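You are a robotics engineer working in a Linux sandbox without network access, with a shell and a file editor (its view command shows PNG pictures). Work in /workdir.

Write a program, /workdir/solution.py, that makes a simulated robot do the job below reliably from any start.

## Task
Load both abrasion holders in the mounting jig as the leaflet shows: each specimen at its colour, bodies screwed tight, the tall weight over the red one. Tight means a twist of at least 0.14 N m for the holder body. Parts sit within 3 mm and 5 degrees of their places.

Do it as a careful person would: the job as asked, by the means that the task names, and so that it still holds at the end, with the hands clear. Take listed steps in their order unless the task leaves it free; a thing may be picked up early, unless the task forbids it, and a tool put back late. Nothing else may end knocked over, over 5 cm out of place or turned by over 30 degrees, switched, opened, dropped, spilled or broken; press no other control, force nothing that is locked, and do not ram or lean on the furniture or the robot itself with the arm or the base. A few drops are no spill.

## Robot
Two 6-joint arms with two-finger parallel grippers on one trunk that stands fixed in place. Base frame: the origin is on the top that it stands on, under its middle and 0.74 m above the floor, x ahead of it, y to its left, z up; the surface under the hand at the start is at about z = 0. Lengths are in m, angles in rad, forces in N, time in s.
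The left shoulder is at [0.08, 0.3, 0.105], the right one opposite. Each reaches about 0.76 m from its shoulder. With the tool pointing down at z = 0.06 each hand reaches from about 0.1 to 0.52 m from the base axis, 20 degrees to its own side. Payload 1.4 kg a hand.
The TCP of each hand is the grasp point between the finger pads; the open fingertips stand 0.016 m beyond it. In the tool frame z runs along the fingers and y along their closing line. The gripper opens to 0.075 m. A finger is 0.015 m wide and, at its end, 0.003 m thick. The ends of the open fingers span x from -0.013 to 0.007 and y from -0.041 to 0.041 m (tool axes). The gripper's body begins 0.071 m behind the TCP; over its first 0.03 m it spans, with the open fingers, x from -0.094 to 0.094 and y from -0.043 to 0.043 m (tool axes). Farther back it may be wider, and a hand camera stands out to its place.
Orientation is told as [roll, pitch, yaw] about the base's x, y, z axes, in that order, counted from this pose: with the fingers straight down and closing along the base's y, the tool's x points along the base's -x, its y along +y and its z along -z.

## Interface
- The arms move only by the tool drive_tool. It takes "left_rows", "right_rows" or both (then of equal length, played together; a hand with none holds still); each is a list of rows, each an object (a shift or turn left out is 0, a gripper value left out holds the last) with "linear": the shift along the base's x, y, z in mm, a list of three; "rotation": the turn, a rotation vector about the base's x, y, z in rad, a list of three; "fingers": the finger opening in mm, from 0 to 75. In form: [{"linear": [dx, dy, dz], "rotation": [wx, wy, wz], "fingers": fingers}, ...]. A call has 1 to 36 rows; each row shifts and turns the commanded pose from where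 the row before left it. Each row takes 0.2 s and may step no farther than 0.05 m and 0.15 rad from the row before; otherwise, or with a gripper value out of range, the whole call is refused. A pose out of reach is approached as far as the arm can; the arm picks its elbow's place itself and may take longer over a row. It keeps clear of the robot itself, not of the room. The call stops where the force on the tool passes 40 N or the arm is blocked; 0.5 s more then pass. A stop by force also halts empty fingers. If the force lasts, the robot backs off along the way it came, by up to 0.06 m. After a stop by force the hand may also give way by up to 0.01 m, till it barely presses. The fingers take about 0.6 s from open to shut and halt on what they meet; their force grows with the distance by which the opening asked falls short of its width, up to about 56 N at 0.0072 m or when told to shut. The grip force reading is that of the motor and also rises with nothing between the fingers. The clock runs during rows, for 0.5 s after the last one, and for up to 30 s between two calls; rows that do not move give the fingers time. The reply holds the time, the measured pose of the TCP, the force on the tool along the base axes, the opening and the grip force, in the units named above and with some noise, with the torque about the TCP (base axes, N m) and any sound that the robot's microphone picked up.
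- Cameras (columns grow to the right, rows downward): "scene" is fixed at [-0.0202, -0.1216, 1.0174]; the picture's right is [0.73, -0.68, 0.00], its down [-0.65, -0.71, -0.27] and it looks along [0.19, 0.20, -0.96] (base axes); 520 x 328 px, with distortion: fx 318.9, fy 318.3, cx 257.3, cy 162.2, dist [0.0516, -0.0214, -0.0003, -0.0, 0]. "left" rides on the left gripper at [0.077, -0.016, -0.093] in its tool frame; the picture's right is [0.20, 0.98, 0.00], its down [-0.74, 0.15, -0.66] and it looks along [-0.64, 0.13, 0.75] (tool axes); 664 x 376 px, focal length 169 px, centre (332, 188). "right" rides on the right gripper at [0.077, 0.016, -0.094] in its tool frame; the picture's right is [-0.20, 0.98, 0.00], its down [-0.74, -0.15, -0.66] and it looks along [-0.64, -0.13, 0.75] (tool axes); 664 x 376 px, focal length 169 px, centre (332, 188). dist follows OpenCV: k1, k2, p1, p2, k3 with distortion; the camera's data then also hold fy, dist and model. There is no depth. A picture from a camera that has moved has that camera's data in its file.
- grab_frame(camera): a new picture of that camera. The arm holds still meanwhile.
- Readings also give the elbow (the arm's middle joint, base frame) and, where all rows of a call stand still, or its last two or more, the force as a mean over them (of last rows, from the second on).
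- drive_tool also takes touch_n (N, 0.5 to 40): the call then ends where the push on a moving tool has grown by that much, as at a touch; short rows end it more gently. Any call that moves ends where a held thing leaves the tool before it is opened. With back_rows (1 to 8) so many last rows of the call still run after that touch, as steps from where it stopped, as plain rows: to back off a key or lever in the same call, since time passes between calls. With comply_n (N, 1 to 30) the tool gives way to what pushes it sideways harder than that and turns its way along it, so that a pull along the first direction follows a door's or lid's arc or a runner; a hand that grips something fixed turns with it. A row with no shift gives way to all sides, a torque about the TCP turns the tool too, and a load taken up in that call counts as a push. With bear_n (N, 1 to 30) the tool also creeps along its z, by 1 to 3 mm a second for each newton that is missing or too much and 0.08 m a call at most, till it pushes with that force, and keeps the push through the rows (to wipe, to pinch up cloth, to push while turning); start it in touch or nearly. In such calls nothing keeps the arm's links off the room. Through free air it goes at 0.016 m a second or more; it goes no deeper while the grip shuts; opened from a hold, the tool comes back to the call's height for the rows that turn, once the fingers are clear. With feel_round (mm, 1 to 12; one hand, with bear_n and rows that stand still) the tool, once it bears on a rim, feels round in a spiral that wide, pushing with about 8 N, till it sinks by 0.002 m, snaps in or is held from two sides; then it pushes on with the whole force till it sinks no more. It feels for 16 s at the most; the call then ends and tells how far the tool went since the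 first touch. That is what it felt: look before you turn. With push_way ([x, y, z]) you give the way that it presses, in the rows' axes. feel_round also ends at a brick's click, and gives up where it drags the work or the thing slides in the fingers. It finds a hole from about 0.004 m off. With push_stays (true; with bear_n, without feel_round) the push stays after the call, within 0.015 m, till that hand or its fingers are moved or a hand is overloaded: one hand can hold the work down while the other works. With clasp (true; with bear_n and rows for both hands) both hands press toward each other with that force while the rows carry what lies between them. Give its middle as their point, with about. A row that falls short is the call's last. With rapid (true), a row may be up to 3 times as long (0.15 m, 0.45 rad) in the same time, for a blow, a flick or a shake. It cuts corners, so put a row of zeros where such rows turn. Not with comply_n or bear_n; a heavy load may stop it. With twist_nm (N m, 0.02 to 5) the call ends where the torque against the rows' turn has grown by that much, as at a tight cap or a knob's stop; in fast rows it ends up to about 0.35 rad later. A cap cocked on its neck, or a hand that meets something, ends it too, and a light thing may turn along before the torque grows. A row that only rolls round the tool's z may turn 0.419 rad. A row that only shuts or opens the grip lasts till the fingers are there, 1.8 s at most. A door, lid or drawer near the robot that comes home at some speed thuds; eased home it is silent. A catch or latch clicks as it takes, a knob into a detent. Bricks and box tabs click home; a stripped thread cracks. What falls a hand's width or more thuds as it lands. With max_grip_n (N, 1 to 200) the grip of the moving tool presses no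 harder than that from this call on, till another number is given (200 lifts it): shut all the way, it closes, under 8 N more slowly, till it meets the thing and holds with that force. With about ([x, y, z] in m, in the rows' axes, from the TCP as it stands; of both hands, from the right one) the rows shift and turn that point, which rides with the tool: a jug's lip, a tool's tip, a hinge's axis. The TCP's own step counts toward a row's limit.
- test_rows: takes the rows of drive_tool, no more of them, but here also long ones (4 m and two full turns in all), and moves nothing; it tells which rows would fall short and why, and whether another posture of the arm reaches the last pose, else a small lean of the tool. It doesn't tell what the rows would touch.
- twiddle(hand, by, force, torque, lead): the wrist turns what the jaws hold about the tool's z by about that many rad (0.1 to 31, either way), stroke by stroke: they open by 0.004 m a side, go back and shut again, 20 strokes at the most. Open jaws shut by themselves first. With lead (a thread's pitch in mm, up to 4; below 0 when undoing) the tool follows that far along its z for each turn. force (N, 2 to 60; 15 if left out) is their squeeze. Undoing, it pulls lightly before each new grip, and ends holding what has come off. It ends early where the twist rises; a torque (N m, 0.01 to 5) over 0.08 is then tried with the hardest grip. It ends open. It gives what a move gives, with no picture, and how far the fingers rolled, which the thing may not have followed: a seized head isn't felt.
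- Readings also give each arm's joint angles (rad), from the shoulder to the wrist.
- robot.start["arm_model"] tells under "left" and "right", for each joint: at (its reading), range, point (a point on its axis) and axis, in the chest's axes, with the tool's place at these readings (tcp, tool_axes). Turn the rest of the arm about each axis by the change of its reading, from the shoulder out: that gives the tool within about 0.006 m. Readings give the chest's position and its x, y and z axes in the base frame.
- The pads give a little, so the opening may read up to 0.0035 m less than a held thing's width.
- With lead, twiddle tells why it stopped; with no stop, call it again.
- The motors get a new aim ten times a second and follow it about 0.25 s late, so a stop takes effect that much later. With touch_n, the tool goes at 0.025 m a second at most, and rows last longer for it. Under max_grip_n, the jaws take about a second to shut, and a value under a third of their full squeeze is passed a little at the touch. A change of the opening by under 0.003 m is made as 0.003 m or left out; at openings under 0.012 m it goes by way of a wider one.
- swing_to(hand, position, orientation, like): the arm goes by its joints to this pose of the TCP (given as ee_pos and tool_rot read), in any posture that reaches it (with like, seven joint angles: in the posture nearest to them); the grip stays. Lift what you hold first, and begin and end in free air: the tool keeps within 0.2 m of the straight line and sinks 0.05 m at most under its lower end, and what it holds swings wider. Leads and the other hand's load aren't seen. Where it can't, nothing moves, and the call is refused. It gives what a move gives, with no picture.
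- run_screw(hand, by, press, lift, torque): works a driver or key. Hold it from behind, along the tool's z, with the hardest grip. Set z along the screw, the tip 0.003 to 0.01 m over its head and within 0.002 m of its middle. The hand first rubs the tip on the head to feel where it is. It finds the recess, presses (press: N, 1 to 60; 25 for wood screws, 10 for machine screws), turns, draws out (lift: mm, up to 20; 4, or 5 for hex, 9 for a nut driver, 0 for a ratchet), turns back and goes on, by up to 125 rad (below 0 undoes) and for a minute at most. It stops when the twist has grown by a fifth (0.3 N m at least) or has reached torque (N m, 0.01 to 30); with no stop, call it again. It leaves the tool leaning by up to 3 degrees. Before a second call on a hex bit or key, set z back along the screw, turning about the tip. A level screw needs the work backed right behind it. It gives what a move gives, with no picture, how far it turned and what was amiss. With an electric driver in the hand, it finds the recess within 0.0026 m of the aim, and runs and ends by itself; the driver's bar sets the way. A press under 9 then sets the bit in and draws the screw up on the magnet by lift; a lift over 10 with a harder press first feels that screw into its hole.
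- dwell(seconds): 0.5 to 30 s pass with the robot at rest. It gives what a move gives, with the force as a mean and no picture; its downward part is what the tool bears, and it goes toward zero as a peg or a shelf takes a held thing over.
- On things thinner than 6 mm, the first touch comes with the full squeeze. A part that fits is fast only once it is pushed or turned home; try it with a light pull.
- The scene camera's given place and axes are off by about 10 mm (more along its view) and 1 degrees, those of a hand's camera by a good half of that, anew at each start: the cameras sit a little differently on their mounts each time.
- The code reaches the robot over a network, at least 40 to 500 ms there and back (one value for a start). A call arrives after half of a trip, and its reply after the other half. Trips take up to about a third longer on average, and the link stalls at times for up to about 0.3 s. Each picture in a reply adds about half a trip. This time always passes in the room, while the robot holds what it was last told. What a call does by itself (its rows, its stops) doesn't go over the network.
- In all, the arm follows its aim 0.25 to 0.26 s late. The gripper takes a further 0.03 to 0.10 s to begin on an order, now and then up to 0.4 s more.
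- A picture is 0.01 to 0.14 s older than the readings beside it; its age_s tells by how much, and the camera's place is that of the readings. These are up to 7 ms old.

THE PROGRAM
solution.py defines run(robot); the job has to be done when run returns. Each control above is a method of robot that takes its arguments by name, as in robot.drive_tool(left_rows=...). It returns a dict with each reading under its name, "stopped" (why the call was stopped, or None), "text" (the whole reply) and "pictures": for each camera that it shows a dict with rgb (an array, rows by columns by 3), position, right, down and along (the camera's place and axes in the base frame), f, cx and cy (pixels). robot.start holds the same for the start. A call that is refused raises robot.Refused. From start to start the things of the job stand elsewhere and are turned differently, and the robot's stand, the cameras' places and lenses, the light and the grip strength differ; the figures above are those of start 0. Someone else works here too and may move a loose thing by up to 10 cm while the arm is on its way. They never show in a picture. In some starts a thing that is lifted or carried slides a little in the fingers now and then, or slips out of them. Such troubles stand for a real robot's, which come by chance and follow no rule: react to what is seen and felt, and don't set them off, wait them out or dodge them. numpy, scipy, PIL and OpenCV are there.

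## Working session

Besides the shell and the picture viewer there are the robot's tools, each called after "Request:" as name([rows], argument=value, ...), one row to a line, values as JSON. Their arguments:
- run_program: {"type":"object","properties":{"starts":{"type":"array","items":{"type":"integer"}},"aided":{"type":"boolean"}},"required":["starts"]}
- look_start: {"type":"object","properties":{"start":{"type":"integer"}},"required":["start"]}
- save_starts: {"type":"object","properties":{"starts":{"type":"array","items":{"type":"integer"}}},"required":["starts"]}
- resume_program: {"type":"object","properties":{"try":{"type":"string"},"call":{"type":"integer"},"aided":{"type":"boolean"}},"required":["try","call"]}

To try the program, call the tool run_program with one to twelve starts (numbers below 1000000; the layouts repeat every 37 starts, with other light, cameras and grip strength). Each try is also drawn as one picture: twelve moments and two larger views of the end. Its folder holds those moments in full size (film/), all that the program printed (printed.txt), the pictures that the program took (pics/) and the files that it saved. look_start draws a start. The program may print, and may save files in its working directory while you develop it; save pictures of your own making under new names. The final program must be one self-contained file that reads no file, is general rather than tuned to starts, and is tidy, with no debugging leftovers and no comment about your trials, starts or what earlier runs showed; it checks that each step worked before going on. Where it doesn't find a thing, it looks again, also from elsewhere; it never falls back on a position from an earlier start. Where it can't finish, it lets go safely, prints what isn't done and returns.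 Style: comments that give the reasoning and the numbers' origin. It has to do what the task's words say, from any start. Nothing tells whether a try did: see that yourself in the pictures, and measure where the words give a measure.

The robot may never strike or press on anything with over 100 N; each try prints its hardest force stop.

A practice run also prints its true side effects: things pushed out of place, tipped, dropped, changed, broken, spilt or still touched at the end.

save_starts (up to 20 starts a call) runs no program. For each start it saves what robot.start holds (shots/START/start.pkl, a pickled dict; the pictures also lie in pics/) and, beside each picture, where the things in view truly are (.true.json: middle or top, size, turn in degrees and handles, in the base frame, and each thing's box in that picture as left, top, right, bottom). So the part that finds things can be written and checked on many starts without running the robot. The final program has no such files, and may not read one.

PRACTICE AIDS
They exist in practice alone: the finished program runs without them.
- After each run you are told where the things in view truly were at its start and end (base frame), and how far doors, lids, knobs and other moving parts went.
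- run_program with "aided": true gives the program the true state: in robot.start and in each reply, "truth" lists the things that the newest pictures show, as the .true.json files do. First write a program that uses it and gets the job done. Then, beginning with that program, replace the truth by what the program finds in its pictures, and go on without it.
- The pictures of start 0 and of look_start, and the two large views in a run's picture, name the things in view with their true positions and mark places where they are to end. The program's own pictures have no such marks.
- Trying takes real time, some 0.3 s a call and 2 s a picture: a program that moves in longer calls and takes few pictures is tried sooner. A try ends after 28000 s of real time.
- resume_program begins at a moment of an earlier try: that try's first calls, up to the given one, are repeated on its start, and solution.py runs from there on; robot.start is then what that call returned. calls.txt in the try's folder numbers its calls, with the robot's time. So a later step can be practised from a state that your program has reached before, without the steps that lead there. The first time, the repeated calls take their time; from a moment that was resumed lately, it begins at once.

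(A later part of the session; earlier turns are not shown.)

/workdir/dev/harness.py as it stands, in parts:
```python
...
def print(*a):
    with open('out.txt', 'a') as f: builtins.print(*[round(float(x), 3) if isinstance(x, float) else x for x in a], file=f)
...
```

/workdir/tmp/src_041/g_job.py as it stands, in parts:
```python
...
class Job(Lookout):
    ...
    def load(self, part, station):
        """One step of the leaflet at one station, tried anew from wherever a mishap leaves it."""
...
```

```bash
cd /workdir && cat src/e_arm.py src/f_plan.py
```

```text
from d_scene import *  # dev


# ---------------------------------------------------------------------------- moving an arm

class Trouble(Exception):
    """A step didn't go as planned."""


class Lost(Trouble):
    """A part isn't seen from anywhere, so trying again is of no use."""


class Arm(ArmModel):
    """Drives one arm in joint space, making up for the friction of its soft joints.

    A joint comes to rest short of its aim by a band (friction, against the way it last moved)
    plus a droop (gravity). Both are learnt from the readings and added to the next aim.
    """

    # From the aims against the readings: half the width of each joint's dead band without load,
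    # the share of its load that adds to the friction, and how far from the wanted place a joint
    # may stick after it has broken loose.
    BAND, DRAG = np.array([4.5, 4.5, 4.5, 7.5, 7.5, 8.5]) * 1e-3, 0.135
    SLIP = np.array([2, 5, 3.5, 2, 1.7, 2.5]) * 1e-3
    STIFFNESS = np.array([80, 80, 80, 10, 10, 10.0])     # N m per rad

    def __init__(self, robot, name, belief):
        super().__init__(name, robot.start, belief)
        self.robot, self.reply = robot, robot.start
        self.aim = self.posture.q.copy()
        self.droop, self.roughness = np.zeros(6), np.ones(6)
        self.held, self.parked = None, False

    def note(self, q):
        """Take in new joint readings: the gears' play is taken up within about 3 mrad."""
        moved = q - self.posture.q
        self.belief.fade(self.drift, np.exp(-np.abs(moved) / 0.2 - np.abs(moved).max()), self.DRIFT)
        self.posture = self.posture._replace(q=q, side=(self.posture.side + moved / 0.003).clip(-1, 1))

    def call(self, control, **arguments):
        try:
            self.reply = getattr(self.robot, control)(**arguments)
        except self.robot.Refused as refusal:
            raise Trouble(f"the robot refused {control}: {refusal}") from None
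        # The tool's pose is read more steadily than the joints, so these are reckoned from it.
        rough = np.array(self.reply[self.name + "_joint angles"])[self.chain.moving]
        self.note(self.chain.inverse(*self.read_pose(self.reply), rough)[0])
        self.posture = self.posture._replace(opening=self.reply[self.name + "_gripper_width"])
        return self.reply

    def look(self):
        picture = self.robot.grab_frame(camera=self.name)["pictures"][self.name]
        R = camera_axes(picture) @ self.mount[1].T
        self.note(self.chain.inverse(picture["position"] - R @ self.mount[0], R, self.posture.q)[0])
        return View(picture, self.posture)

    def steps(self, aims):
        """The tool's shifts and turns from the present aim through these."""
        p, R, _, _ = self.chain.forward(np.vstack([self.aim, aims]))
        return zip(np.diff(p, axis=0), turn_of(R[1:] @ np.swapaxes(R[:-1], 1, 2)))

    def drive(self, aims, rest=2, fingers=None, **options):
        """Send the joints' aims, one a row, and let the arm settle for so many rows."""
        aims = np.clip(aims, self.chain.limits[:, 0] + 0.005, self.chain.limits[:, 1] - 0.005)
        rows = []
        for shift, w in self.steps(aims):
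            parts = int(max(np.linalg.norm(shift) / 0.049, np.linalg.norm(w) / 0.149)) + 1     # a row's limits
            rows += [{"linear": (shift / MM / parts).tolist(), "rotation": (w / parts).tolist()} for _ in range(parts)]
        rows += [{"linear": [0, 0, 0]} for _ in range(rest)]
        if fingers is not None:
            rows[0]["fingers"] = float(np.clip(fingers / MM, 0, 75))
        self.aim = aims[-1].copy()
        for first in range(0, len(rows), 36):
            reply = self.call("drive_tool", **{self.name + "_rows": rows[first:first + 36]}, **options)
            short = [key for key in reply if "out of reach" in key]
            if reply["stopped"] or short:
                # The robot has dropped the rest of the rows and now aims at about where it is.
                self.aim = self.posture.q.copy()
                raise Trouble(f"the {self.name} arm was stopped: {reply['stopped'] or reply[short[0]]}")

    def synchronise(self):
        """Rows are steps from the robot's last aim; an absolute move in free air tells that aim."""
        p, R, _, _ = self.chain.forward(self.posture.q)
        self.aim = self.posture.q.copy()
        angles = Rotation.from_matrix(R @ FINGERS_DOWN).as_euler("xyz")
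        self.call("swing_to", hand=self.name, position=p.tolist(), orientation=angles.tolist())

    def lead(self, q):
        """By how much the aim has to lead the joints to carry the load, friction aside."""
        load = self.chain.torques(q, self.posture.payload) - self.chain.torques(q)
        return self.droop - load / self.STIFFNESS

    def band(self, q):
        """The usual band in these postures; this arm's is wider by its roughness."""
        return self.BAND + self.DRAG * np.abs(self.chain.torques(q, self.posture.payload)) / self.STIFFNESS

    def move(self, path, pace=1.0, rest=2, free=True, **options):
        """Go through the postures of a path. Only in free air can the lags be learnt."""
        start, aims = self.posture.q, []
        far = np.abs(path[-1] - start).max()
        if free and far > 0.06:     # what was learnt holds near the old posture only
            keep = max(1 - 1.4 * far, 0.3)
            self.droop, self.roughness = keep * self.droop, self.roughness ** ((1 + keep) / 2)
        lag, way = self.aim - start - self.lead(start), np.zeros(6)
        for goal in path:
            p, R, _, _ = self.chain.forward(np.linspace(start, goal, 9))
            size = max(np.linalg.norm(np.diff(p, axis=0), axis=1).max() / 0.03,
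                       np.linalg.norm(turn_of(R[1:] @ np.swapaxes(R[:-1], 1, 2)), axis=1).max() / 0.11)
            way = np.sign(goal - start) * (np.abs(goal - start) > 4e-4)
            steps = np.linspace(start, goal, int(8 * size / pace) + 2)[1:]
            lags = np.where(way, self.roughness * self.band(steps) * way, lag)
            aims += list(steps + self.lead(steps) + lags)
            start, lag = goal, lags[-1]
        before = self.posture.q
        self.drive(aims, rest, **options)
        if free:
            miss = (start - self.posture.q) * np.abs(way)
            # A joint that has stuck tells only that its lead was too small, not by how much.
            stuck = (np.abs(self.posture.q - before) < 0.3 * np.abs(start - before)) & (far < 0.06)
            miss = np.where(stuck, way * np.maximum(np.abs(miss), 0.004), miss)
            self.droop += 0.45 * miss
            self.roughness = (self.roughness + 0.15 * miss * way / self.band(start)).clip(0.5, 2)

    def solve(self, p, R, seed=None):
        """The postures for these true poses of the tool."""
        q, room = self.reach(p, R, seed)
        if room.min() < 0:
            raise Trouble(f"the {self.name} arm can't reach there")
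        return q

    def line(self, p, R):
        """Postures along the straight line from the tool's true pose to this one."""
        tool = self.frame()
        share = np.linspace(0, 1, int(np.linalg.norm(p - tool.p) / 0.02) + 2)[1:, None]
        return self.solve(tool.p + share * (p - tool.p), turn(share * turn_of(R @ tool.R.T)) @ tool.R, self.posture.q)

    def dip(self, q, depth):
        """The posture in which the shoulder alone has lowered the tool by that much."""
        p, _, points, axes = self.chain.forward(q)
        return q + np.eye(6)[1] * depth / -np.cross(axes[1], p - points[1])[2]

    def press(self, depth, more):
        """Lower the tool by the shoulder alone: by that depth, or by the angle more if that is more."""
        q = self.posture.q
        step = self.dip(q, depth) - q
        self.move([q + np.eye(6)[1] * max(step[1], more)], pace=0.15, rest=3, free=False)

    def sidesteps(self, point, shifts):
        """The postures in which base and wrist shift that point sideways while the shoulder presses on."""
        _, _, points, axes = self.truly(self.posture)
        J = (np.cross(axes, point - points) * np.array([1, 0, 0, 1, 0, 0])[:, None])[:, :2]
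        return self.posture.q + shifts[:, :2] @ np.linalg.pinv(J)

    def settle(self, p, R, point, within, gap=0.0):
        """Bring the tool to a pose, or to where a dip by gap will take it there.

        The tolerances (sideways, height, lean, yaw) hold at the given point. As every joint that
        breaks loose adds an error of its own, only the most promising set of joints is moved.
        Returns whether the tool stood within the tolerances already.
        """
        sets = np.array([[(k >> j) & 1 for j in range(6)] for k in range(1, 64)], bool)
        droop, roughness = self.droop.copy(), self.roughness
        for attempt in range(10):
            goal = self.solve(p, R, self.posture.q)
            _, _, points, axes = self.truly(self.posture._replace(q=goal))
            M = np.vstack([np.cross(axes, point - points).T, axes.T])
            if gap:
                # The shoulder's arc is exact, so a miss along it costs nothing but height.
                M[[0, 1, 3, 4, 5]] -= np.outer(M[[0, 1, 3, 4, 5], 1], M[2] / M[2, 1])
            M /= np.array(within)[[0, 0, 1, 2, 2, 3], None]
            miss = M @ (self.dip(goal, -gap) - self.posture.q)
            worst = max(np.hypot(*miss[:2]), abs(miss[2]), np.hypot(*miss[3:5]), abs(miss[5]))
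            print("      settle", self.name, np.round(miss * np.array(within)[[0, 0, 1, 2, 2, 3]] * 1000, 1))  # dev
            if worst < (1 if attempt < 6 else 1.5):
                return attempt == 0
            A = M * sets[:, None]
            steps = np.linalg.solve(np.swapaxes(A, 1, 2) @ A + 1e-3 * np.eye(6), (miss @ A)[..., None])[..., 0]
            cost = ((steps @ M.T - miss) ** 2).sum(1) + 0.5 * ((A * self.SLIP) ** 2).sum((1, 2))
            self.move([self.posture.q + steps[cost.argmin()]], rest=3)
            # A hand that is held back by something must not learn to push ever harder.
            self.droop = droop + (self.droop - droop).clip(-0.012, 0.012)
        self.droop, self.roughness = droop, roughness
        self.relax()
        if worst > 3:
            raise Trouble(f"the {self.name} hand doesn't get to where it should be")
        return False

    def relax(self):
        """Take the push off whatever the tool touches, without moving it."""
        if np.any(self.aim != self.posture.q):      # a stop has done so already
            self.drive([self.posture.q + self.lead(self.posture.q)], rest=1)

    def fingers(self, opening, force=200):
        self.drive([self.aim], rest=3, fingers=opening, max_grip_n=force)

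    def balls(self, q, opening, load=None):
        """Middles and radii of balls that cover hand, arm and load in these postures."""
        p, R, points, _ = self.truly(self.posture._replace(q=q))
        # The fingers widen toward the tool's -x: from 13 mm at their ends to 100 mm at their roots.
        hand = [(x, side * (opening / MM + thick) / 2, z, thick / 2) for side in (1, -1)
                for z, thick, far, n in ((14.6, 2.8, -9, 4), (8, 4, -14, 4), (0, 5.5, -22, 5), (-10, 7.4, -33, 5),
                                         (-22, 12, -48, 5), (-34, 14, -62, 5), (-48, 22, -78, 5), (-64, 26, -98, 6))
                for x in np.linspace(6.5 - thick / 2, far + thick / 2, n)]
        hand += [(x, y, -90, 21) for x in (-73, -40, -7) for y in (-42, -14, 14, 42)]
        hand += [(-86, y, -76, 12) for y in range(-40, 41, 16)]
        hand += [(-44, 0, -130, 42), (-44, 0, -170, 48), (40, 0, -108, 22), (*(self.mount[0] / MM + [5, 0, -8]), 24)]
        hand = np.array(hand) * MM
        if load is not None:
            hand = np.vstack([hand, np.c_[load, np.zeros(len(load))]])
        links = [points[..., a, :] + share * (points[..., a + 1, :] - points[..., a, :])
                 for a in (1, 2) for share in (0.2, 0.4, 0.6, 0.8, 1.0)]
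        middles = np.concatenate([hand[:, :3] @ np.swapaxes(R, -1, -2) + p[..., None, :], np.stack(links, -2)], -2)
        return middles, np.r_[hand[:, 3], np.full(len(links), 0.048)]
from e_arm import *  # dev


# ---------------------------------------------------------------------------- planning

# How each kind is held: the opening that is read then, the opening on the way in and out, the
# height of the fingertips over its underside (all mm), the squeeze (N), its mass (kg), and how
# far it is lifted straight up (mm).
Hold = namedtuple("Hold", "width wide narrow tips force mass lift")
HOLDS = {
    "ring": Hold(46, 64, 56, 10, 200, 0.05, 30),            # by its collar, or else its hexagon
    "specimen": Hold(36.5, 50, 46, -3, 2, 0, 25),           # by its rim, which stands free; gently
    "foam": Hold(34.5, 50, 46, -2.5, 2, 0, 25),
    "insert": Hold(13.6, 32, 24, 8.5, 200, 0.05, 30),       # by its stem
    "body": Hold(22.8, 42, 36, 31, 200, 0.1, 35),           # by its neck
    "spindle": Hold(16.5, 32, 28, 39, 200, 0.05, 35),       # by its collar
    "low weight": Hold(53.6, 72, 68, 5, 200, 0.33, 35),
    "tall weight": Hold(53.6, 72, 68, 9, 200, 0.52, 40),
    "pinch": Hold(36, 50, 46, 5, 5, 0, 25),                 # a fallen disc: the fingers scrape the ground
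    "skirt": Hold(54.3, 70, 70, 4, 40, 0, 25),              # the body again, for turning it
    "tamp": Hold(0, 0, 0, 0, 20, 0, 25),                    # shut fingers, for pressing a disc flat
}
TILTS = np.arange(-5, 7) * 0.12     # positive where the fingers point outward and the camera sinks
PARKED = 0.9    # the bearing of an arm while the other one works: outward, clear of it
# Radius and height of the mast's pole, collar and flange, and of an arm's foot, as the cameras
# show them. The robot itself refuses poses within about MARGIN of them.
MAST, FOOT, MARGIN = ((0.025, 9), (0.04, 0.11), (0.053, 0.055)), (0.055, 0.15), 0.018


def grip_for(kind, tilt, yaw=0.0):
    """The pose in the tool of a level part that is taken with the fingers leaning by tilt."""
    R = (turn([0, -tilt, 0]) @ FINGERS_DOWN).T @ about_z(yaw)
    # The part's axis runs through the middle of the fingers' ends, which are 12 mm wide and
    # 16 mm beyond the TCP; tilted, it keeps toward their lower corner, where they reach deepest.
    return np.array([0.002 * np.sin(tilt), 0, 0.016]) - R @ UP * (HOLDS[kind].tips + 3 * abs(np.sin(tilt))) * MM, R


def grips_for(kind, tilts=TILTS):
    """The grips to choose from. In a ring's first ones its flats face the pads."""
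    yaws = np.radians([30, 0, 15, 45] if kind == "ring" else [0])
    return tuple(np.array(column) for column in zip(*(grip_for(kind, tilt, yaw) for yaw in yaws for tilt in tilts)))


def spins(kind):
    """The turns about its axis that leave a part as it is."""
    return about_z(np.linspace(0, 2 * np.pi, 6 if kind == "ring" else 24, endpoint=False))


def tool_pose(grip, p, R):
    """Where the tool has to be for the part that it holds to have the pose (p, R)."""
    tool = R @ np.swapaxes(grip[1], -1, -2)
    return p - apply(tool, grip[0]), tool


class Planner:
    """Chooses postures and paths that keep clear of the things, the mast and the other arm."""

    def __init__(self, scene, arms):
        self.scene, self.arms = scene, arms
        self.shunned = []       # postures in which the present step has failed

    def clearance(self, arm, q, opening, handled=(), load=None, margin=MARGIN):
        """The least distance of arm and load from all else; the fingers may meet what is handled."""
        middles, radii = arm.balls(q, opening, load)

        def post(place, radius, top):
            return np.maximum(np.linalg.norm((middles - place)[..., :2], axis=-1) - radius, middles[..., 2] - top) - radii - margin

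        gaps = np.min([middles[..., 2] - radii] + [post(0, *size) for size in MAST], 0)
        for other in self.arms:
            # The large balls stand for the links, which start from the arm's own foot.
            gaps = np.minimum(gaps, np.where((other is arm) & (radii > 0.045), 1, post(other.chain.foot, *FOOT)))
            if other is not arm:
                theirs, sizes = other.balls(self.hub(other, PARKED), 0.075)
                for middle, size in zip(theirs[sizes > 0.023], sizes[sizes > 0.023]):
                    gaps = np.minimum(gaps, np.linalg.norm(middles - middle, axis=-1) - radii - size - 0.012 - margin)
        for thing in self.scene.things():
            if thing.parent not in self.arms:
                frame = thing.frame()
                local = (middles - frame.p) @ frame.R
                beyond = np.maximum(thing.shape.corners.min(0) - local, local - thing.shape.corners.max(0))
                near = (beyond.max(-1) - radii < 0.04) & ((thing not in handled) | (radii > 0.0065))
                # The leaflet is found by its colour alone, to about 8 mm.
                doubt = 0.008 if thing is self.scene.leaflet else 0
                gap = thing.shape.distance(local[near]) - np.broadcast_to(radii, near.shape)[near] - doubt
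                gaps[near] = np.minimum(gaps[near], gap)
        return gaps.min(-1)

    def stances(self, arm, kind, grips, p, R, rise, opening, handled, margin=MARGIN):
        """The cost of standing over a place, for each of the grips and each of the part's spins.

        The tool has to get straight down by rise to where it holds the part at the pose (p, R).
        """
        at, tool = tool_pose((grips[0][:, None], grips[1][:, None]), p, R @ spins(kind))
        heights = np.array([0, 0.3, 0.65, 1])[:, None, None, None] * rise * UP
        q, room = arm.reach(at + heights, tool)
        room = room.min(0)
        able = room > 0.05
        cost = np.full(able.shape, np.inf)
        if able.any():
            q = q[:, able]
            gap = self.clearance(arm, q, opening, handled, margin=margin).min(0)
            lean = np.arccos(np.clip(-tool[..., 2, 2], -1, 1))[able]
            # Wanted: 15 mm of room, joints off their limits, an arm that isn't stretched (the
            # elbow's angle is 0 then), upright fingers and a wrist that is little rolled.
            cost[able] = np.where(gap > 0.002, 3 * (1 - gap / 0.015).clip(0) ** 2 + 2 * (1 - room[able] / 0.2).clip(0) ** 2
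                                  + 2 * (0.8 - q[0, :, 2]).clip(0) + 2 * lean ** 2 + 0.2 * q[0, :, 5] ** 2, np.inf)
            for posture in self.shunned:
                cost[able] += 2 * (posture.arm is arm) * (np.abs(q - posture.q).max(-1).min(0) < 0.3)
        return cost

    def permitted(self, arm, path, ends=()):
        """Ask the robot if the arm may go along the path, and on through the ends with the other one parked."""
        rows = {}
        for each in self.arms if len(ends) else [arm]:
            corners = np.vstack([each.aim, path if each is arm else [self.hub(each, PARKED)] * len(path)])
            aims = [*np.linspace(corners[:-1], corners[1:], 7, axis=1)[:, 1:].reshape(-1, 6)]
            aims += list(ends) if each is arm else aims[-1:] * len(ends)
            rows[each.name + "_rows"] = [{"linear": (shift / MM).tolist(), "rotation": w.tolist()} for shift, w in each.steps(aims)]
        try:
            return "fall short" not in arm.robot.test_rows(**rows)["text"]
        except arm.robot.Refused:
            return False

    def has_leeway(self, arm, p, R, leeway):
        """Whether the robot lets the tool come down to that pose, and be corrected by so much there."""
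        return self.permitted(arm, [self.hub(arm, 0), arm.reach(p + 0.035 * UP, R)[0]],
                              arm.reach(p + ring_of(leeway, -leeway / 2, 6), R)[0])

    def hub(self, arm, bearing, radius=0.2, z=0.23, tilt=0.3):
        """A posture with the hand drawn in, well above all parts; bearing counts outward."""
        heading = about_z(bearing * np.sign(arm.chain.foot[1]))
        return arm.chain.inverse(arm.chain.foot + heading @ [radius, 0, z], heading @ turn([0, -tilt, 0]) @ FINGERS_DOWN)[0]

    def viewpoints(self, arm, place):
        """Postures spread over the arm's reach, those first from which it sees the place best."""
        hubs = np.array([(bearing, *rest) for bearing in np.arange(-1.75, 1.6, 0.25)
                         for rest in ((0.17, 0.17, 0), (0.2, 0.23, 0.3), (0.29, 0.19, 0.4), (0.38, 0.18, 0.55))])
        q = np.array([self.hub(arm, *hub) for hub in hubs])
        q = q[(arm.chain.room(q) > 0.03) & (self.clearance(arm, q, 0.075) > 0.02)]
        p, R, _, _ = arm.chain.forward(q)
        local = apply(np.swapaxes(R @ arm.mount[1], 1, 2), place - p - R @ arm.mount[0])
        # The fingers leave the picture free from 42 degrees over its middle to about 10 under it.
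        amiss = (np.abs(local[:, :2] / local[:, 2:].clip(0.01) - [0, -0.35]) - [1.2, 0.55]).clip(0, 2).sum(1)
        spread = []
        for posture in q[np.argsort(np.linalg.norm(local, axis=1) + 0.5 * amiss)]:
            if all(np.abs(posture - other).max() > 0.33 for other in spread):
                spread.append(posture)
        return spread

    def close_ups(self, arm, place):
        """Up to three postures with the fingertips at a place, turned at least 45 degrees from each other."""
        grips, chosen = grips_for("tamp"), []
        cost = self.stances(arm, "tamp", grips, place, np.eye(3), 0, 0.075, [])
        while len(chosen) < 3 and cost.min() < 2:
            g, k = np.unravel_index(cost.argmin(), cost.shape)
            chosen.append(arm.solve(*tool_pose((grips[0][g], grips[1][g]), place, spins("tamp")[k])))
            cost[:, np.arange(k - 2, k + 3) % cost.shape[1]] = np.inf
        return chosen

    def route(self, arm, goal, opening, load=None):
        """A path in joint space: straight if that is clear, else raised or drawn in on the way."""
        def ways_out(q):
            hub = np.r_[q[0], self.hub(arm, 0)[1:5], q[5]]
            raised = [q - np.eye(6)[1] * angle for angle in (0, 0.1, 0.22, 0.4)]
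            return np.array(raised + [r + share * (hub - r) for r in raised[::2] for share in (0.3, 0.6)] + [hub])

        def gaps(a, b):
            steps = int(np.abs(b - a)[..., :5].max() / 0.04) + 3
            return self.clearance(arm, np.linspace(a, b, min(steps, 30)), opening, load=load)

        start = arm.posture.q
        first, last = ways_out(start), ways_out(goal)
        leave, arrive = gaps(start, first), gaps(goal, last)
        # The ends may be as close as they are; between them the lag of the joints asks for 20 mm.
        short = [(np.minimum(g[0], 0.02) - g.min(0)).clip(0) for g in (leave, arrive)]
        between = gaps(*np.broadcast_arrays(first[:, None], last[None])).min(0)
        length = (np.abs(first - start).max(1)[:, None] + np.abs(first[:, None] - last).max(2) + np.abs(last - goal).max(1))
        cost = 300 * (short[0][:, None] + short[1] + (0.02 - between).clip(0)) + length
        cost[between < min(0.004, leave[0, 0], arrive[0, 0]) - 1e-4] = np.inf
        for i, j in zip(*np.unravel_index(np.argsort(cost, axis=None)[:min(np.isfinite(cost).sum(), 30)], cost.shape)):
            path = [q for q, needed in ((first[i], i), (last[j], j), (goal, True)) if needed]
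            if self.permitted(arm, path):
                return path
        raise Trouble(f"the {arm.name} arm has no free way there")
```

```bash
cd /workdir && cat src/a_base.py | sed -n 1,140p; sed -n 1,110p src/c_vision.py
```

```text
"""Load two abrasion holders in their mounting jig, as the leaflet shows."""
import copy
from collections import namedtuple

import cv2
import numpy as np
from scipy.spatial import ConvexHull
from scipy.spatial.transform import Rotation

MM = 0.001
UP = np.array([0.0, 0.0, 1.0])
FINGERS_DOWN = np.diag([-1.0, 1.0, -1.0])   # the tool's axes at roll = pitch = yaw = 0


# ---------------------------------------------------------------------------- geometry

def turn(w):
    """Rotation matrices of rotation vectors."""
    w = np.asarray(w, float)
    return Rotation.from_rotvec(w.reshape(-1, 3)).as_matrix().reshape(w.shape + (3,))


def turn_of(R):
    """Rotation vectors of rotation matrices."""
    return Rotation.from_matrix(R.reshape(-1, 3, 3)).as_rotvec().reshape(R.shape[:-1])


def about_z(angle):
    return turn(np.multiply.outer(angle, UP))


def yaw_of(R):
    return np.arctan2(R[1, 0] - R[0, 1], R[0, 0] + R[1, 1])


def wrap(angle, period=2 * np.pi):
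    return (angle + period / 2) % period - period / 2


def unit(v):
    return v / (np.linalg.norm(v, axis=-1, keepdims=True) + 1e-12)


def apply(R, v):
    return (R @ v[..., None])[..., 0]


def twists(point, R):
    """Shifts along and turns about the axes R at a point, as six twists at the origin."""
    J = np.zeros((6, 6))
    J[:3, :3] = J[3:, 3:] = R
    J[:3, 3:] = np.cross(point, R.T).T
    return J


# A pose, with the twist that a change of each entry of the belief gives it.
Frame = namedtuple("Frame", "p R J")


def attach(parent, p, R, entries, belief):
    """The frame at (p, R) in the parent, corrected by six entries of the belief."""
    error = belief.x[entries]
    place = parent.p + parent.R @ (p + error[:3])
    J = parent.J.copy()
    J[:, entries] += twists(place, parent.R)
    return Frame(place, parent.R @ turn(error[3:]) @ R, J)


class Belief:
    """One Kalman filter over the errors of both arms and the poses of all things."""

    SIZE = 240

    def __init__(self):
        self.x = np.zeros(self.SIZE)
        self.P = np.zeros((self.SIZE, self.SIZE))
        self.used = 0

    def add(self, sigma):
        entries = np.arange(self.used, self.used + len(sigma))
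        self.used += len(sigma)
        self.reset(entries, sigma)
        return entries

    def reset(self, entries, sigma):
        self.fade(entries, np.zeros(len(entries)), sigma)

    def fade(self, entries, keep, sigma):
        """Keep a share of what is known of these entries; the rest is noise of size sigma."""
        self.x[entries] *= keep
        self.P[entries] *= keep[:, None]
        self.P[:, entries] *= keep
        self.P[entries, entries] += (1 - keep ** 2) * np.square(sigma)

    def loosen(self, entries, sigma):
        self.P[entries, entries] += np.square(sigma)

    def copy(self):
        return self.x.copy(), self.P.copy()

    def restore(self, saved):
        self.x, self.P = saved[0].copy(), saved[1].copy()

    def measure(self, J, miss, sigma):
        gain = np.linalg.solve(J @ self.P @ J.T + np.eye(len(J)) * sigma ** 2, J @ self.P).T
        self.x += gain @ miss
        self.P -= gain @ J @ self.P

    def frame(self, posture=None):
        """The table: the root of all frames."""
        return Frame(np.zeros(3), np.eye(3), np.zeros((6, self.SIZE)))


# ---------------------------------------------------------------------------- the arms' model

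class Chain:
    """Kinematics of one arm as its readings tell them, for many postures at once."""

    def __init__(self, model, chest):
        moving = [i for i, (low, high) in enumerate(model["range"]) if high > low]
        self.moving = moving
        self.zero = np.array(model["at"])[moving]
        self.limits = np.array(model["range"])[moving]
        self.points = np.array(model["point"])[moving] + chest
        self.axes = unit(np.array(model["axis"])[moving])
        self.tcp = np.array(model["tcp"]) + chest
        self.tool = Rotation.from_matrix(np.array(model["tool_axes"]).T).as_matrix()
        self.cross = np.cross(np.eye(3), self.axes[:, None])
        self.foot = self.points[0] * [1, 1, 0]

    def forward(self, q):
        """TCP, tool axes, and a point and the axis of each joint."""
        angle = (q - self.zero)[..., None, None]
        steps = np.eye(3) + np.sin(angle) * self.cross + (1 - np.cos(angle)) * (self.cross @ self.cross)
        R, shift, points, axes = np.eye(3), np.zeros(q.shape[:-1] + (3,)), [], []
        for i in range(6):
            points.append(R @ self.points[i] + shift)
            R = R @ steps[..., i, :, :]
            axes.append(R @ self.axes[i])
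            shift = points[-1] - R @ self.points[i]
from b_shapes import *  # dev


# ---------------------------------------------------------------------------- things and pictures

class Thing:
    """A shape at a pose in its parent's frame: on the table, on another thing or in a hand."""

    def __init__(self, kind, belief):
        self.kind, self.shape, self.belief = kind, SHAPES[kind], belief
        self.entries = belief.add([0] * 6)
        self.swell = belief.add([0])
        self.parent, self.last_place = None, np.array([0.3, 0, 0])      # not found yet
        self.colour = None      # only the discs have one of their own
        self.rack = None        # what it is or was taken from, and where it stood on that

    def put(self, parent, p, R, sigma):
        self.parent, self.p, self.R = parent, np.array(p, float), R
        self.belief.reset(self.entries, sigma)
        # Blur and glare move edges by about 0.3 mm, so the thing looks too large or too small,
        # and that must not be taken for its distance.
        self.belief.reset(self.swell, [0.0008 / np.ptp(self.shape.corners, axis=0).max()])

    def forget(self):
        self.parent, self.last_place = None, self.frame().p * [1, 1, 0]

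    def hand_over(self, parent, sigma):
        """Leave the thing where it is, but let it belong to another frame from now on."""
        own, new = self.frame(), parent.frame()
        self.put(parent, (own.p - new.p) @ new.R, new.R.T @ own.R, sigma)

    def frame(self, posture=None):
        return attach(self.parent.frame(posture), self.p, self.R, self.entries, self.belief)


class HandPart:
    """A finger (side 1 or -1) or the gripper's body (side 0)."""

    def __init__(self, arm, side):
        self.parent, self.side = arm, side
        self.kind = ("finger", side) if side else "palm"
        self.shape, self.swell = SHAPES[self.kind], []

    def frame(self, posture):
        tool = self.parent.frame(posture)
        return tool._replace(p=tool.p + tool.R[:, 1] * self.side * posture.opening / 2)


def sample(image, pixels, how=cv2.INTER_LINEAR, border=cv2.BORDER_CONSTANT):
    pixels = pixels.astype(np.float32).clip(-999, 9999)
    return cv2.remap(image, pixels[..., 0], pixels[..., 1], how, borderMode=border)


Fit = namedtuple("Fit", "quality points shift gain step spread")
NO_FIT = Fit(0.0, 0, 0.0, None, None, None)


class View:
    """A hand camera's picture, and the fitting of known shapes to its edges."""

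    def __init__(self, picture, posture):
        self.posture, self.arm, self.belief = posture, posture.arm, posture.arm.belief
        self.focal = picture["f"]
        self.centre = np.array([picture["cx"], picture["cy"]]) - 0.5    # pixel middles are whole numbers
        self.image = cv2.GaussianBlur(picture["rgb"].astype(np.float32), (0, 0), 0.6)
        self.size = np.array(self.image.shape[1::-1])
        self.hand = [HandPart(self.arm, side) for side in (1, -1, 0)]
        self.layers = {}

    def camera(self):
        return self.arm.camera(self.posture)

    def project(self, local):
        return local[..., :2] / np.maximum(local[..., 2:], 0.005) * self.focal + self.centre

    def pixels(self, points):
        camera = self.camera()
        return self.project((points - camera.p) @ camera.R)

    def on_level(self, pixel, z):
        """Where a pixel's ray meets the height z, and the area (m2) that the pixel covers there."""
        camera = self.camera()
        ray = camera.R @ np.append((pixel - self.centre) / self.focal, 1)
        depth = (camera.p[2] - z) / max(-ray[2], 1e-3)
        return camera.p + depth * ray, (depth / self.focal) ** 2 / max(-ray[2], 1e-3)

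    def pin(self, thing, point, pixel):
        """Tell the belief that this point of the thing shows at that pixel."""
        camera, frame = self.camera(), thing.frame(self.posture)
        at = frame.p + frame.R @ point
        local = (at - camera.p) @ camera.R
        pull = np.c_[np.eye(2), -local[:2] / local[2]] @ camera.R.T * self.focal / local[2]
        self.belief.measure(np.c_[pull, np.cross(at, pull)] @ (frame.J - camera.J), pixel - self.project(local), 1.5)

    def tints(self):
        """Logarithms of red over green, blue over green and brightness, less those of the table.

        Taking the green table as the reference removes the camera's colour cast and exposure.
        """
        if "tints" not in self.layers:
            r, g, b = np.log(self.image + 12).transpose(2, 0, 1)
            tints = np.dstack([r - g, b - g, (r + g + b) / 3])
            near = tints[:self.size[1] // 2:3, ::3].reshape(-1, 3)      # the half that looks down
            green = (near[:, :2] < -0.06).all(1)
            table = np.median(near[green], 0) if green.sum() > 300 else np.array([-0.2, -0.2, 5.0])
            self.layers["tints"] = (tints - table).astype(np.float32)
        return self.layers["tints"]

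    def mask(self, colour):
        """Which pixels have that colour; the limits lie about halfway between the colours."""
```

```bash
cd /workdir && cat tmp/r1.py; cat dev/rel.py; cat dev/harness.py; cat tmp/m1.py; cat dev/resume.sh
```

```text
import pickle,glob,numpy as np
np.set_printoptions(precision=2,suppress=True,linewidth=200)
NAMES={'ring':'ring','specimen':'specimen disc','foam':'foam','insert':'insert','body':'body'}
POCK=np.array([[-55,8,12],[55,8,12]])*1e-3
out={}; RO=[]
for f in sorted(glob.glob('tmp/rel/*.pkl')):
    rows=pickle.load(open(f,'rb')); first={}; count={}
    for r in rows:
        jp,jR=r['jig']
        for s,st in enumerate(r['stacks']):
            if st and r['kind']=='ring' and not r['held'] and np.allclose(r['own'][0],st[0][1][0]):
                o=(st[0][1][0]-jp)@jR-POCK[s]
                if s not in first: first[s]=o; w=(st[0][1][0]-r['cam'])[:2]; w/=np.linalg.norm(w); oo=(jR@o)[:2]; RO.append([*(o[:2]*1000),s,oo@w*1000])
        if not r['held'] or r['kind'] not in NAMES or 'line_up' not in r['who']: continue
        p,R=r['own']; c=p+R[:,2]*r['top']/2
        pk=jp+POCK@jR.T; s=np.linalg.norm(pk-c,axis=1).argmin()
        x=min([x for x in r['truth'] if NAMES[r['kind']] in x['name']],key=lambda x:np.linalg.norm(np.subtract(x['centre'],c)),default=None)
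        if not x or np.linalg.norm(np.subtract(x['centre'],c))>0.02: continue
        count[r['kind'],s]=count.get((r['kind'],s),0)+1
        if count[r['kind'],s]>3: continue
        tp=np.array([round(x['centre'][0]/.05+.2)*.05-.01,round(x['centre'][1]/.01-.5)*.01+.005])
        true=np.array(x['centre'][:2])-tp
        w=(c-r['cam'])[:2]; w/=np.linalg.norm(w); W=np.array([w,[-w[1],w[0]]])
        ring=r['stacks'][s][0][1][0] if r['stacks'][s] else pk[s]
        es=[W@((c-g)[:2]-true)*1000 for g in (ring,pk[s]+jR@first.get(s,np.zeros(3)),pk[s])]
        out.setdefault(r['kind'],[]).append((f[8:-4],s,count[r['kind'],s],np.array(es),((c-pk[s])[:2]-true)*1000))
RO=np.array(RO); print('ring after placing rel. pocket (x,y,along view) mean',RO[RO[:,2]==0].mean(0),RO[RO[:,2]==1].mean(0),'sd',RO.std(0))
for k,v in out.items():
    E=np.array([x[3] for x in v]); print(k,len(E))
    for i,name in enumerate(('current','first fit','pocket')): print('   %-10s mean'%name,E[:,i].mean(0),'sd',E[:,i].std(0),'rms %.2f'%np.sqrt((E[:,i]**2).sum(1).mean()),'top',np.sort(np.linalg.norm(E[:,i],axis=1))[::-1][:9:2])
    print('   table axes',np.mean([x[4] for x in v],0))
pickle.dump(out,open('tmp/r1.pkl','wb'))
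"""rel.py run: record believed frames and the truth at every locate -> tmp/rel/run.pkl"""
import sys; sys.path.insert(0,'/workdir/dev'); from replay import *
run=sys.argv[1]; rows=[]
def hook(G,v,t,good,n):
    if not hasattr(G,'JOB'): return
    J=G.JOB; f=lambda t:t.frame(v.posture)[:2] if t.parent else None
    rows.append(dict(n=n,kind=t.kind,good=good,held=t.parent in J.arms,own=f(t),top=t.shape.corners[:,2].max(),jig=f(J.scene.jig),stacks=[[(p.kind,f(p)) for p in s] for s in J.stacks],
        cam=v.camera().p,tool=v.arm.frame(v.posture)[:2],arm=v.arm.name,truth=G.LAST.get('truth') or [],who=[sys._getframe(i).f_code.co_name for i in range(2,7)]))
replay(run,hook); pickle.dump(rows,open('tmp/rel/%s.pkl'%run,'wb')); print(run,len(rows))
_run = run
LOG, OFFSET, LIVE = [], 0, None
import builtins
np.set_printoptions(precision=3, suppress=True, linewidth=200)
def print(*a):
    with open('out.txt', 'a') as f: builtins.print(*[round(float(x), 3) if isinstance(x, float) else x for x in a], file=f)
def _pk():
    import pickle, sys, types
    m = types.ModuleType(__name__); m.__dict__.update(globals()); sys.modules.setdefault(__name__, m)
    for k, v in globals().items():
        if isinstance(v, type): setattr(sys.modules[__name__], k, v)
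    return pickle
def checkpoint(job, label=''):
    pickle = _pk()
    class P(pickle.Pickler):
        def persistent_id(self, o):
            if o is LIVE: return 'robot'
            if isinstance(o, Shape): return ('shape', [k for k, v in SHAPES.items() if v is o][0])
            if isinstance(o, dict) and ('pictures' in o or 'stopped' in o): return ('reply', {k: v for k, v in o.items() if k not in ('pictures', 'truth')}.items().__iter__().__reduce__()[1][0])
            if isinstance(o, View): return 'none'
    n = len(LOG) + OFFSET
    P(open('ck_%d.pkl' % n, 'wb')).dump(job); print('== ck', n, label)
def restore(run, n):
    global OFFSET
    pickle = _pk(); OFFSET = n
    class U(pickle.Unpickler):
        def find_class(self, m, k): return globals()[k] if k in globals() and not m.startswith(('numpy', 'scipy', 'builtins')) else super().find_class(m, k)
        def persistent_load(self, p): return LIVE if p == 'robot' else None if p == 'none' else SHAPES[p[1]] if p[0] == 'shape' else dict(p[1])
    job = U(open('/workdir/runs/%s/ck_%d.pkl' % (run, n), 'rb')).load()
    for t in job.scene.things() + job.scene.loose:
        if not hasattr(t, 'colour'): t.colour = 'yellow' if t.kind == 'foam' else job.scene.colours[job.scene.board][job.scene.specimens.index(t)] if t.kind == 'specimen' else None
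        if not hasattr(t, 'rack'): t.rack = (t.parent, t.p) if t.parent is job.scene.board else None
    for a in job.arms:
        if not hasattr(a, 'roughness'): del a.band; a.roughness = np.ones(6); a.droop *= 0
    return job
def truth(*names):
    for n, k, r in LOG[::-1]:
        if n == 'grab_frame':
            for t in r.get('truth') or []:
                if any(a in t['name'] for a in names): print('      TRUE', t['name'], {k: v for k, v in t.items() if k not in ('name', 'box', 'size', 'handles', 'boxes')})
            return
def run(robot):
    import pickle, time, traceback
    global LIVE
    log = LOG
    def slim(r):
        r = dict(r)
        if r.get('pictures'):
            r['pictures'] = {c: {**P, 'rgb': cv2.imencode('.png', P['rgb'])[1]} for c, P in r['pictures'].items()}
        return r
    class Logged:
        start, Refused = robot.start, robot.Refused
        def __getattr__(self, name):
            def call(**k):
                try:
                    r = getattr(robot, name)(**k)
                except robot.Refused as e:
                    log.append((name, k, str(e))); raise
                log.append((name, k, slim(r))); return r
            return call
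    t0 = time.time(); LIVE = Logged()
    try:
        _run(LIVE)
    except BaseException:
        print(traceback.format_exc()); builtins.print(traceback.format_exc()[-200:])
    pickle.dump((slim(robot.start), log), open('log.pkl', 'wb'))
    builtins.print('calls', len(log), 'pictures', sum(n == 'grab_frame' for n, _, _ in log), 'real %.0fs cpu %.0fs' % (time.time() - t0, time.process_time()))
VERBOSE=True
def run(robot):
    job=Job(robot); job.survey()
    print([ (p.kind,p.parent and p.frame().p) for p in job.scene.loose])
    try:
        for part,s in job.steps():
            checkpoint(job,(part.kind,s)); job.load(part,s); truth(part.kind.split()[0])
        builtins.print('DONE')
    except Trouble as t:
        builtins.print('GAVE UP',part.kind,s,t)
    checkpoint(job,'end')
    job.finish()
# resume.sh run n count 'extra code'
cd /workdir; (cat tmp/slip.py tmp/m3.py; echo "RESUME=('$1',$2,'''$4'''); COUNT=$3") > tmp/m4.py; python dev/build.py tmp/m4.py
```

```bash
cd /workdir; rm -rf tmp/src_042; cp -r src tmp/src_042; for d in runs/04[012]_*; do echo -n "$(basename $d): "; for k in ring insert body spindle "low weight" "tall weight"; do echo -n "$k b$(grep -c "blocked $k" $d/out.txt)/w$(grep -c "wrung $k" $d/out.txt)  "; done; echo " groped $(grep -c groped $d/out.txt) WIDE: $(grep WIDE $d/out.txt | awk '{print $3}' | sort | uniq -c | tr -s ' \n' ' ')"; done; ls tmp/rel
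```

```text
040_start19: ring b0/w0  insert b0/w1  body b0/w2  spindle b0/w0  low weight b0/w0  tall weight b0/w0   groped 0 WIDE:  2 ring 
040_start20: ring b0/w0  insert b0/w2  body b0/w0  spindle b0/w1  low weight b0/w0  tall weight b0/w0   groped 0 WIDE: 
040_start22: ring b0/w1  insert b0/w1  body b0/w1  spindle b0/w0  low weight b0/w0  tall weight b0/w0   groped 0 WIDE:  1 ring 
040_start26: ring b0/w0  insert b0/w2  body b0/w0  spindle b0/w0  low weight b0/w0  tall weight b0/w0   groped 0 WIDE: 
040_start27: ring b3/w3  insert b0/w2  body b0/w0  spindle b0/w0  low weight b0/w0  tall weight b0/w0   groped 0 WIDE: 
040_start28: ring b0/w0  insert b1/w3  body b0/w1  spindle b0/w0  low weight b0/w0  tall weight b0/w0   groped 0 WIDE:  1 ring 
041_start30: ring b1/w1  insert b0/w2  body b0/w1  spindle b1/w0  low weight b0/w0  tall weight b0/w0   groped 0 WIDE:  1 foam 3 ring 1 specimen 1 tall 
041_start31: ring b0/w0  insert b0/w2  body b0/w0  spindle b0/w0  low weight b0/w0  tall weight b0/w0   groped 0 WIDE: 
041_start33: ring b0/w0  insert b0/w2  body b0/w1  spindle b0/w0  low weight b0/w0  tall weight b0/w0   groped 0 WIDE:  1 ring 
041_start34: ring b0/w1  insert b0/w2  body b3/w5  spindle b0/w0  low weight b0/w0  tall weight b0/w0   groped 0 WIDE:  2 ring 
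041_start36: ring b0/w0  insert b0/w2  body b0/w2  spindle b0/w0  low weight b0/w0  tall weight b0/w0   groped 0 WIDE:  1 ring 
041_start49: ring b0/w1  insert b0/w1  body b0/w0  spindle b0/w0  low weight b0/w0  tall weight b0/w0   groped 0 WIDE:  1 board 2 ring 
042_start27: ring b0/w0  insert b0/w2  body b0/w0  spindle b0/w0  low weight b0/w0  tall weight b0/w0   groped 0 WIDE: 
042_start37: ring b0/w0  insert b48/w48  body b0/w0  spindle b0/w0  low weight b0/w0  tall weight b0/w0   groped 0 WIDE:  2 ring 
042_start38: ring b0/w1  insert b0/w2  body b0/w1  spindle b0/w0  low weight b0/w0  tall weight b0/w0   groped 0 WIDE: 
042_start40: ring b0/w0  insert b42/w43  body b0/w0  spindle b0/w0  low weight b0/w0  tall weight b0/w0   groped 0 WIDE:  4 ring 
042_start41: ring b0/w0  insert b0/w0  body b0/w0  spindle b3/w0  low weight b0/w0  tall weight b0/w0   groped 30 WIDE:  1 ring 
042_start42: ring b0/w0  insert b0/w2  body b0/w0  spindle b0/w0  low weight b0/w0  tall weight b0/w0   groped 0 WIDE: 
040_start19.pkl
040_start20.pkl
040_start22.pkl
040_start26.pkl
040_start27.pkl
040_start28.pkl
041_start30.pkl
041_start31.pkl
041_start33.pkl
041_start34.pkl
041_start36.pkl
041_start49.pkl
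042_start27.pkl
042_start37.pkl
042_start38.pkl
042_start40.pkl
042_start41.pkl
042_start42.pkl
```

```bash
cd /workdir && cat > tmp/r2.py <<'E'
import pickle,glob,numpy as np
np.set_printoptions(precision=2,suppress=True,linewidth=200)
POCK=np.array([[-55,8,12],[55,8,12]])*1e-3
out=[]
for f in sorted(glob.glob('tmp/rel/*.pkl')):
    rows=pickle.load(open(f,'rb')); count={}
    for r in rows:
        jp,jR=r['jig']
        if not r['held'] or r['kind']!='spindle' or 'line_up' not in r['who']: continue
        p,R=r['own']; c=p+R[:,2]*r['top']/2
        pk=jp+POCK@jR.T; s=np.linalg.norm(pk-c,axis=1).argmin()
        x=min([x for x in r['truth'] if 'spindle' in x['name']],key=lambda x:np.linalg.norm(np.subtract(x['centre'],c)),default=None)
        b=min([x for x in r['truth'] if 'body' in x['name']],key=lambda x:np.linalg.norm(np.subtract(x['centre'],c)),default=None)
        if not x or np.linalg.norm(np.subtract(x['centre'],c))>0.02 or not b: continue
        count[s]=count.get(s,0)+1
        if count[s]>2: continue
        true=np.array(x['centre'][:2])-b['centre'][:2]
        w=(c-r['cam'])[:2]; w/=np.linalg.norm(w); W=np.array([w,[-w[1],w[0]]])
        bp,bR=r['stacks'][s][4][1]; top=bp+bR[:,2]*0.048
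        es=[W@((c-g)[:2]-true)*1000 for g in (top,pk[s])]
        out.append(es); print(f[8:-4],s,count[s],es[0],es[1],'body-pocket',W@(top-pk[s])[:2]*1000,x.get('tilt'),b['centre'])
E=np.array(out)
for i,name in enumerate(('current','pocket')): print('   %-10s mean'%name,E[:,i].mean(0),'sd',E[:,i].std(0),'rms %.2f'%np.sqrt((E[:,i]**2).sum(1).mean()),'top',np.sort(np.linalg.norm(E[:,i],axis=1))[::-1][:9:2])
print(x)
E
python tmp/r2.py | tail -45
```

```text
040_start28 0 1 [ 2.04 -0.03] [ 2.14 -0.08] body-pocket [ 0.1  -0.06] 5 [0.34, -0.135, 0.045]
040_start28 0 2 [ 2.25 -0.25] [ 2.36 -0.32] body-pocket [ 0.11 -0.07] 4 [0.34, -0.135, 0.045]
040_start28 1 1 [1.21 0.17] [1.26 0.2 ] body-pocket [0.04 0.04] 2 [0.34, -0.245, 0.045]
040_start28 1 2 [0.53 0.44] [0.58 0.47] body-pocket [0.04 0.03] 1 [0.34, -0.245, 0.045]
041_start30 0 1 [-0.36 -0.47] [-0.13 -0.31] body-pocket [0.23 0.17] 2 [0.34, 0.065, 0.044]
041_start30 0 2 [-0.42 -0.44] [-0.18 -0.27] body-pocket [0.24 0.16] 2 [0.34, 0.065, 0.044]
041_start30 1 1 [ 1.29 -1.26] [ 1.39 -1.16] body-pocket [0.1 0.1] 6 [0.34, -0.045, 0.045]
041_start30 1 2 [ 1.63 -1.33] [ 1.74 -1.24] body-pocket [0.11 0.09] 7 [0.34, -0.045, 0.045]
041_start31 0 1 [-0.2  -0.43] [ 0.12 -0.3 ] body-pocket [0.32 0.13] 1 [0.34, 0.065, 0.045]
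041_start31 0 2 [0.   0.28] [0.32 0.41] body-pocket [0.32 0.13] 1 [0.34, 0.065, 0.045]
041_start31 1 1 [1.87 0.46] [2.26 0.32] body-pocket [ 0.39 -0.14] 2 [0.34, -0.045, 0.045]
041_start31 1 2 [1.41 0.6 ] [1.8  0.45] body-pocket [ 0.39 -0.14] 2 [0.34, -0.045, 0.045]
041_start33 0 1 [ 0.99 -0.37] [ 1.02 -0.38] body-pocket [ 0.04 -0.01] 3 [0.34, 0.065, 0.045]
041_start33 0 2 [ 1.11 -1.02] [ 1.14 -1.02] body-pocket [ 0.04 -0.01] 2 [0.34, 0.065, 0.045]
041_start33 1 1 [0.29 0.49] [0.5  0.35] body-pocket [ 0.22 -0.14] 0 [0.34, -0.045, 0.045]
041_start33 1 2 [0.78 0.53] [0.98 0.37] body-pocket [ 0.2  -0.16] 2 [0.34, -0.045, 0.045]
041_start34 0 1 [ 1.58 -0.65] [ 1.45 -0.53] body-pocket [-0.13  0.12] 2 [0.29, 0.015, 0.045]
041_start34 0 2 [1.79 0.13] [1.67 0.25] body-pocket [-0.12  0.12] 2 [0.29, 0.015, 0.045]
041_start34 1 1 [0.14 0.79] [0.32 0.71] body-pocket [ 0.18 -0.08] 1 [0.29, -0.095, 0.045]
041_start34 1 2 [0.21 0.64] [0.39 0.56] body-pocket [ 0.18 -0.08] 1 [0.29, -0.095, 0.045]
041_start36 0 1 [0.62 0.78] [0.76 0.5 ] body-pocket [ 0.14 -0.28] 2 [0.34, -0.035, 0.045]
041_start36 0 2 [0.82 0.73] [0.97 0.45] body-pocket [ 0.14 -0.28] 2 [0.34, -0.035, 0.045]
041_start36 1 1 [0.19 0.36] [0.44 0.13] body-pocket [ 0.25 -0.23] 3 [0.34, -0.145, 0.045]
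041_start36 1 2 [0.64 0.35] [0.89 0.12] body-pocket [ 0.25 -0.23] 2 [0.34, -0.145, 0.045]
041_start49 0 1 [ 0.33 -0.15] [ 0.57 -0.03] body-pocket [0.24 0.12] 2 [0.34, -0.035, 0.045]
041_start49 0 2 [ 0.08 -0.07] [0.32 0.03] body-pocket [0.24 0.1 ] 2 [0.34, -0.035, 0.045]
041_start49 1 1 [1.   0.76] [1.12 0.63] body-pocket [ 0.12 -0.13] 3 [0.34, -0.145, 0.045]
041_start49 1 2 [0.94 0.27] [1.05 0.13] body-pocket [ 0.11 -0.14] 4 [0.34, -0.145, 0.045]
042_start27 0 1 [0.96 0.4 ] [1.   0.38] body-pocket [ 0.05 -0.02] 2 [0.34, -0.135, 0.045]
042_start27 0 2 [0.34 0.7 ] [0.39 0.66] body-pocket [ 0.05 -0.04] 3 [0.34, -0.135, 0.045]
042_start27 1 1 [0.79 0.26] [0.74 0.09] body-pocket [-0.05 -0.17] 2 [0.34, -0.245, 0.044]
042_start27 1 2 [0.54 0.2 ] [0.49 0.05] body-pocket [-0.04 -0.15] 3 [0.34, -0.245, 0.044]
042_start38 0 1 [0.39 0.49] [0.36 0.3 ] body-pocket [-0.03 -0.19] 2 [0.34, 0.165, 0.045]
042_start38 1 1 [0.13 0.22] [0.22 0.15] body-pocket [ 0.08 -0.07] 2 [0.34, 0.055, 0.045]
042_start41 0 1 [-0.34 -0.52] [ 0.26 -0.6 ] body-pocket [ 0.59 -0.07] 0 [0.34, -0.035, 0.045]
042_start41 0 2 [ 0.24 -0.08] [ 0.84 -0.13] body-pocket [ 0.59 -0.06] 1 [0.34, -0.035, 0.045]
042_start41 1 1 [0.61 0.04] [ 0.71 -0.03] body-pocket [ 0.1  -0.07] 1 [0.34, -0.145, 0.045]
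042_start41 1 2 [ 0.83 -0.49] [ 0.92 -0.56] body-pocket [ 0.1  -0.07] 2 [0.34, -0.145, 0.045]
042_start42 0 1 [0.11 0.71] [0.08 0.53] body-pocket [-0.03 -0.18] 2 [0.34, 0.065, 0.045]
042_start42 0 2 [-0.08  0.71] [-0.11  0.52] body-pocket [-0.02 -0.19] 2 [0.34, 0.065, 0.045]
042_start42 1 1 [1.13 0.16] [1.24 0.14] body-pocket [ 0.11 -0.02] 3 [0.34, -0.045, 0.045]
042_start42 1 2 [ 1.27 -0.44] [ 1.38 -0.47] body-pocket [ 0.11 -0.03] 2 [0.34, -0.045, 0.045]
   current    mean [0.71 0.06] sd [0.61 0.5 ] rms 1.06 top [2.26 2.04 1.8  1.71 1.53]
   pocket     mean [ 0.86 -0.  ] sd [0.58 0.45] rms 1.13 top [2.38 2.14 1.86 1.72 1.69]
{'name': 'holder spindle', 'centre': [0.339, -0.044, 0.123], 'size': [0.018, 0.018, 0.095], 'yaw': -101.0, 'tilt': 2, 'foot_top_z': [0.075, 0.171]}
```

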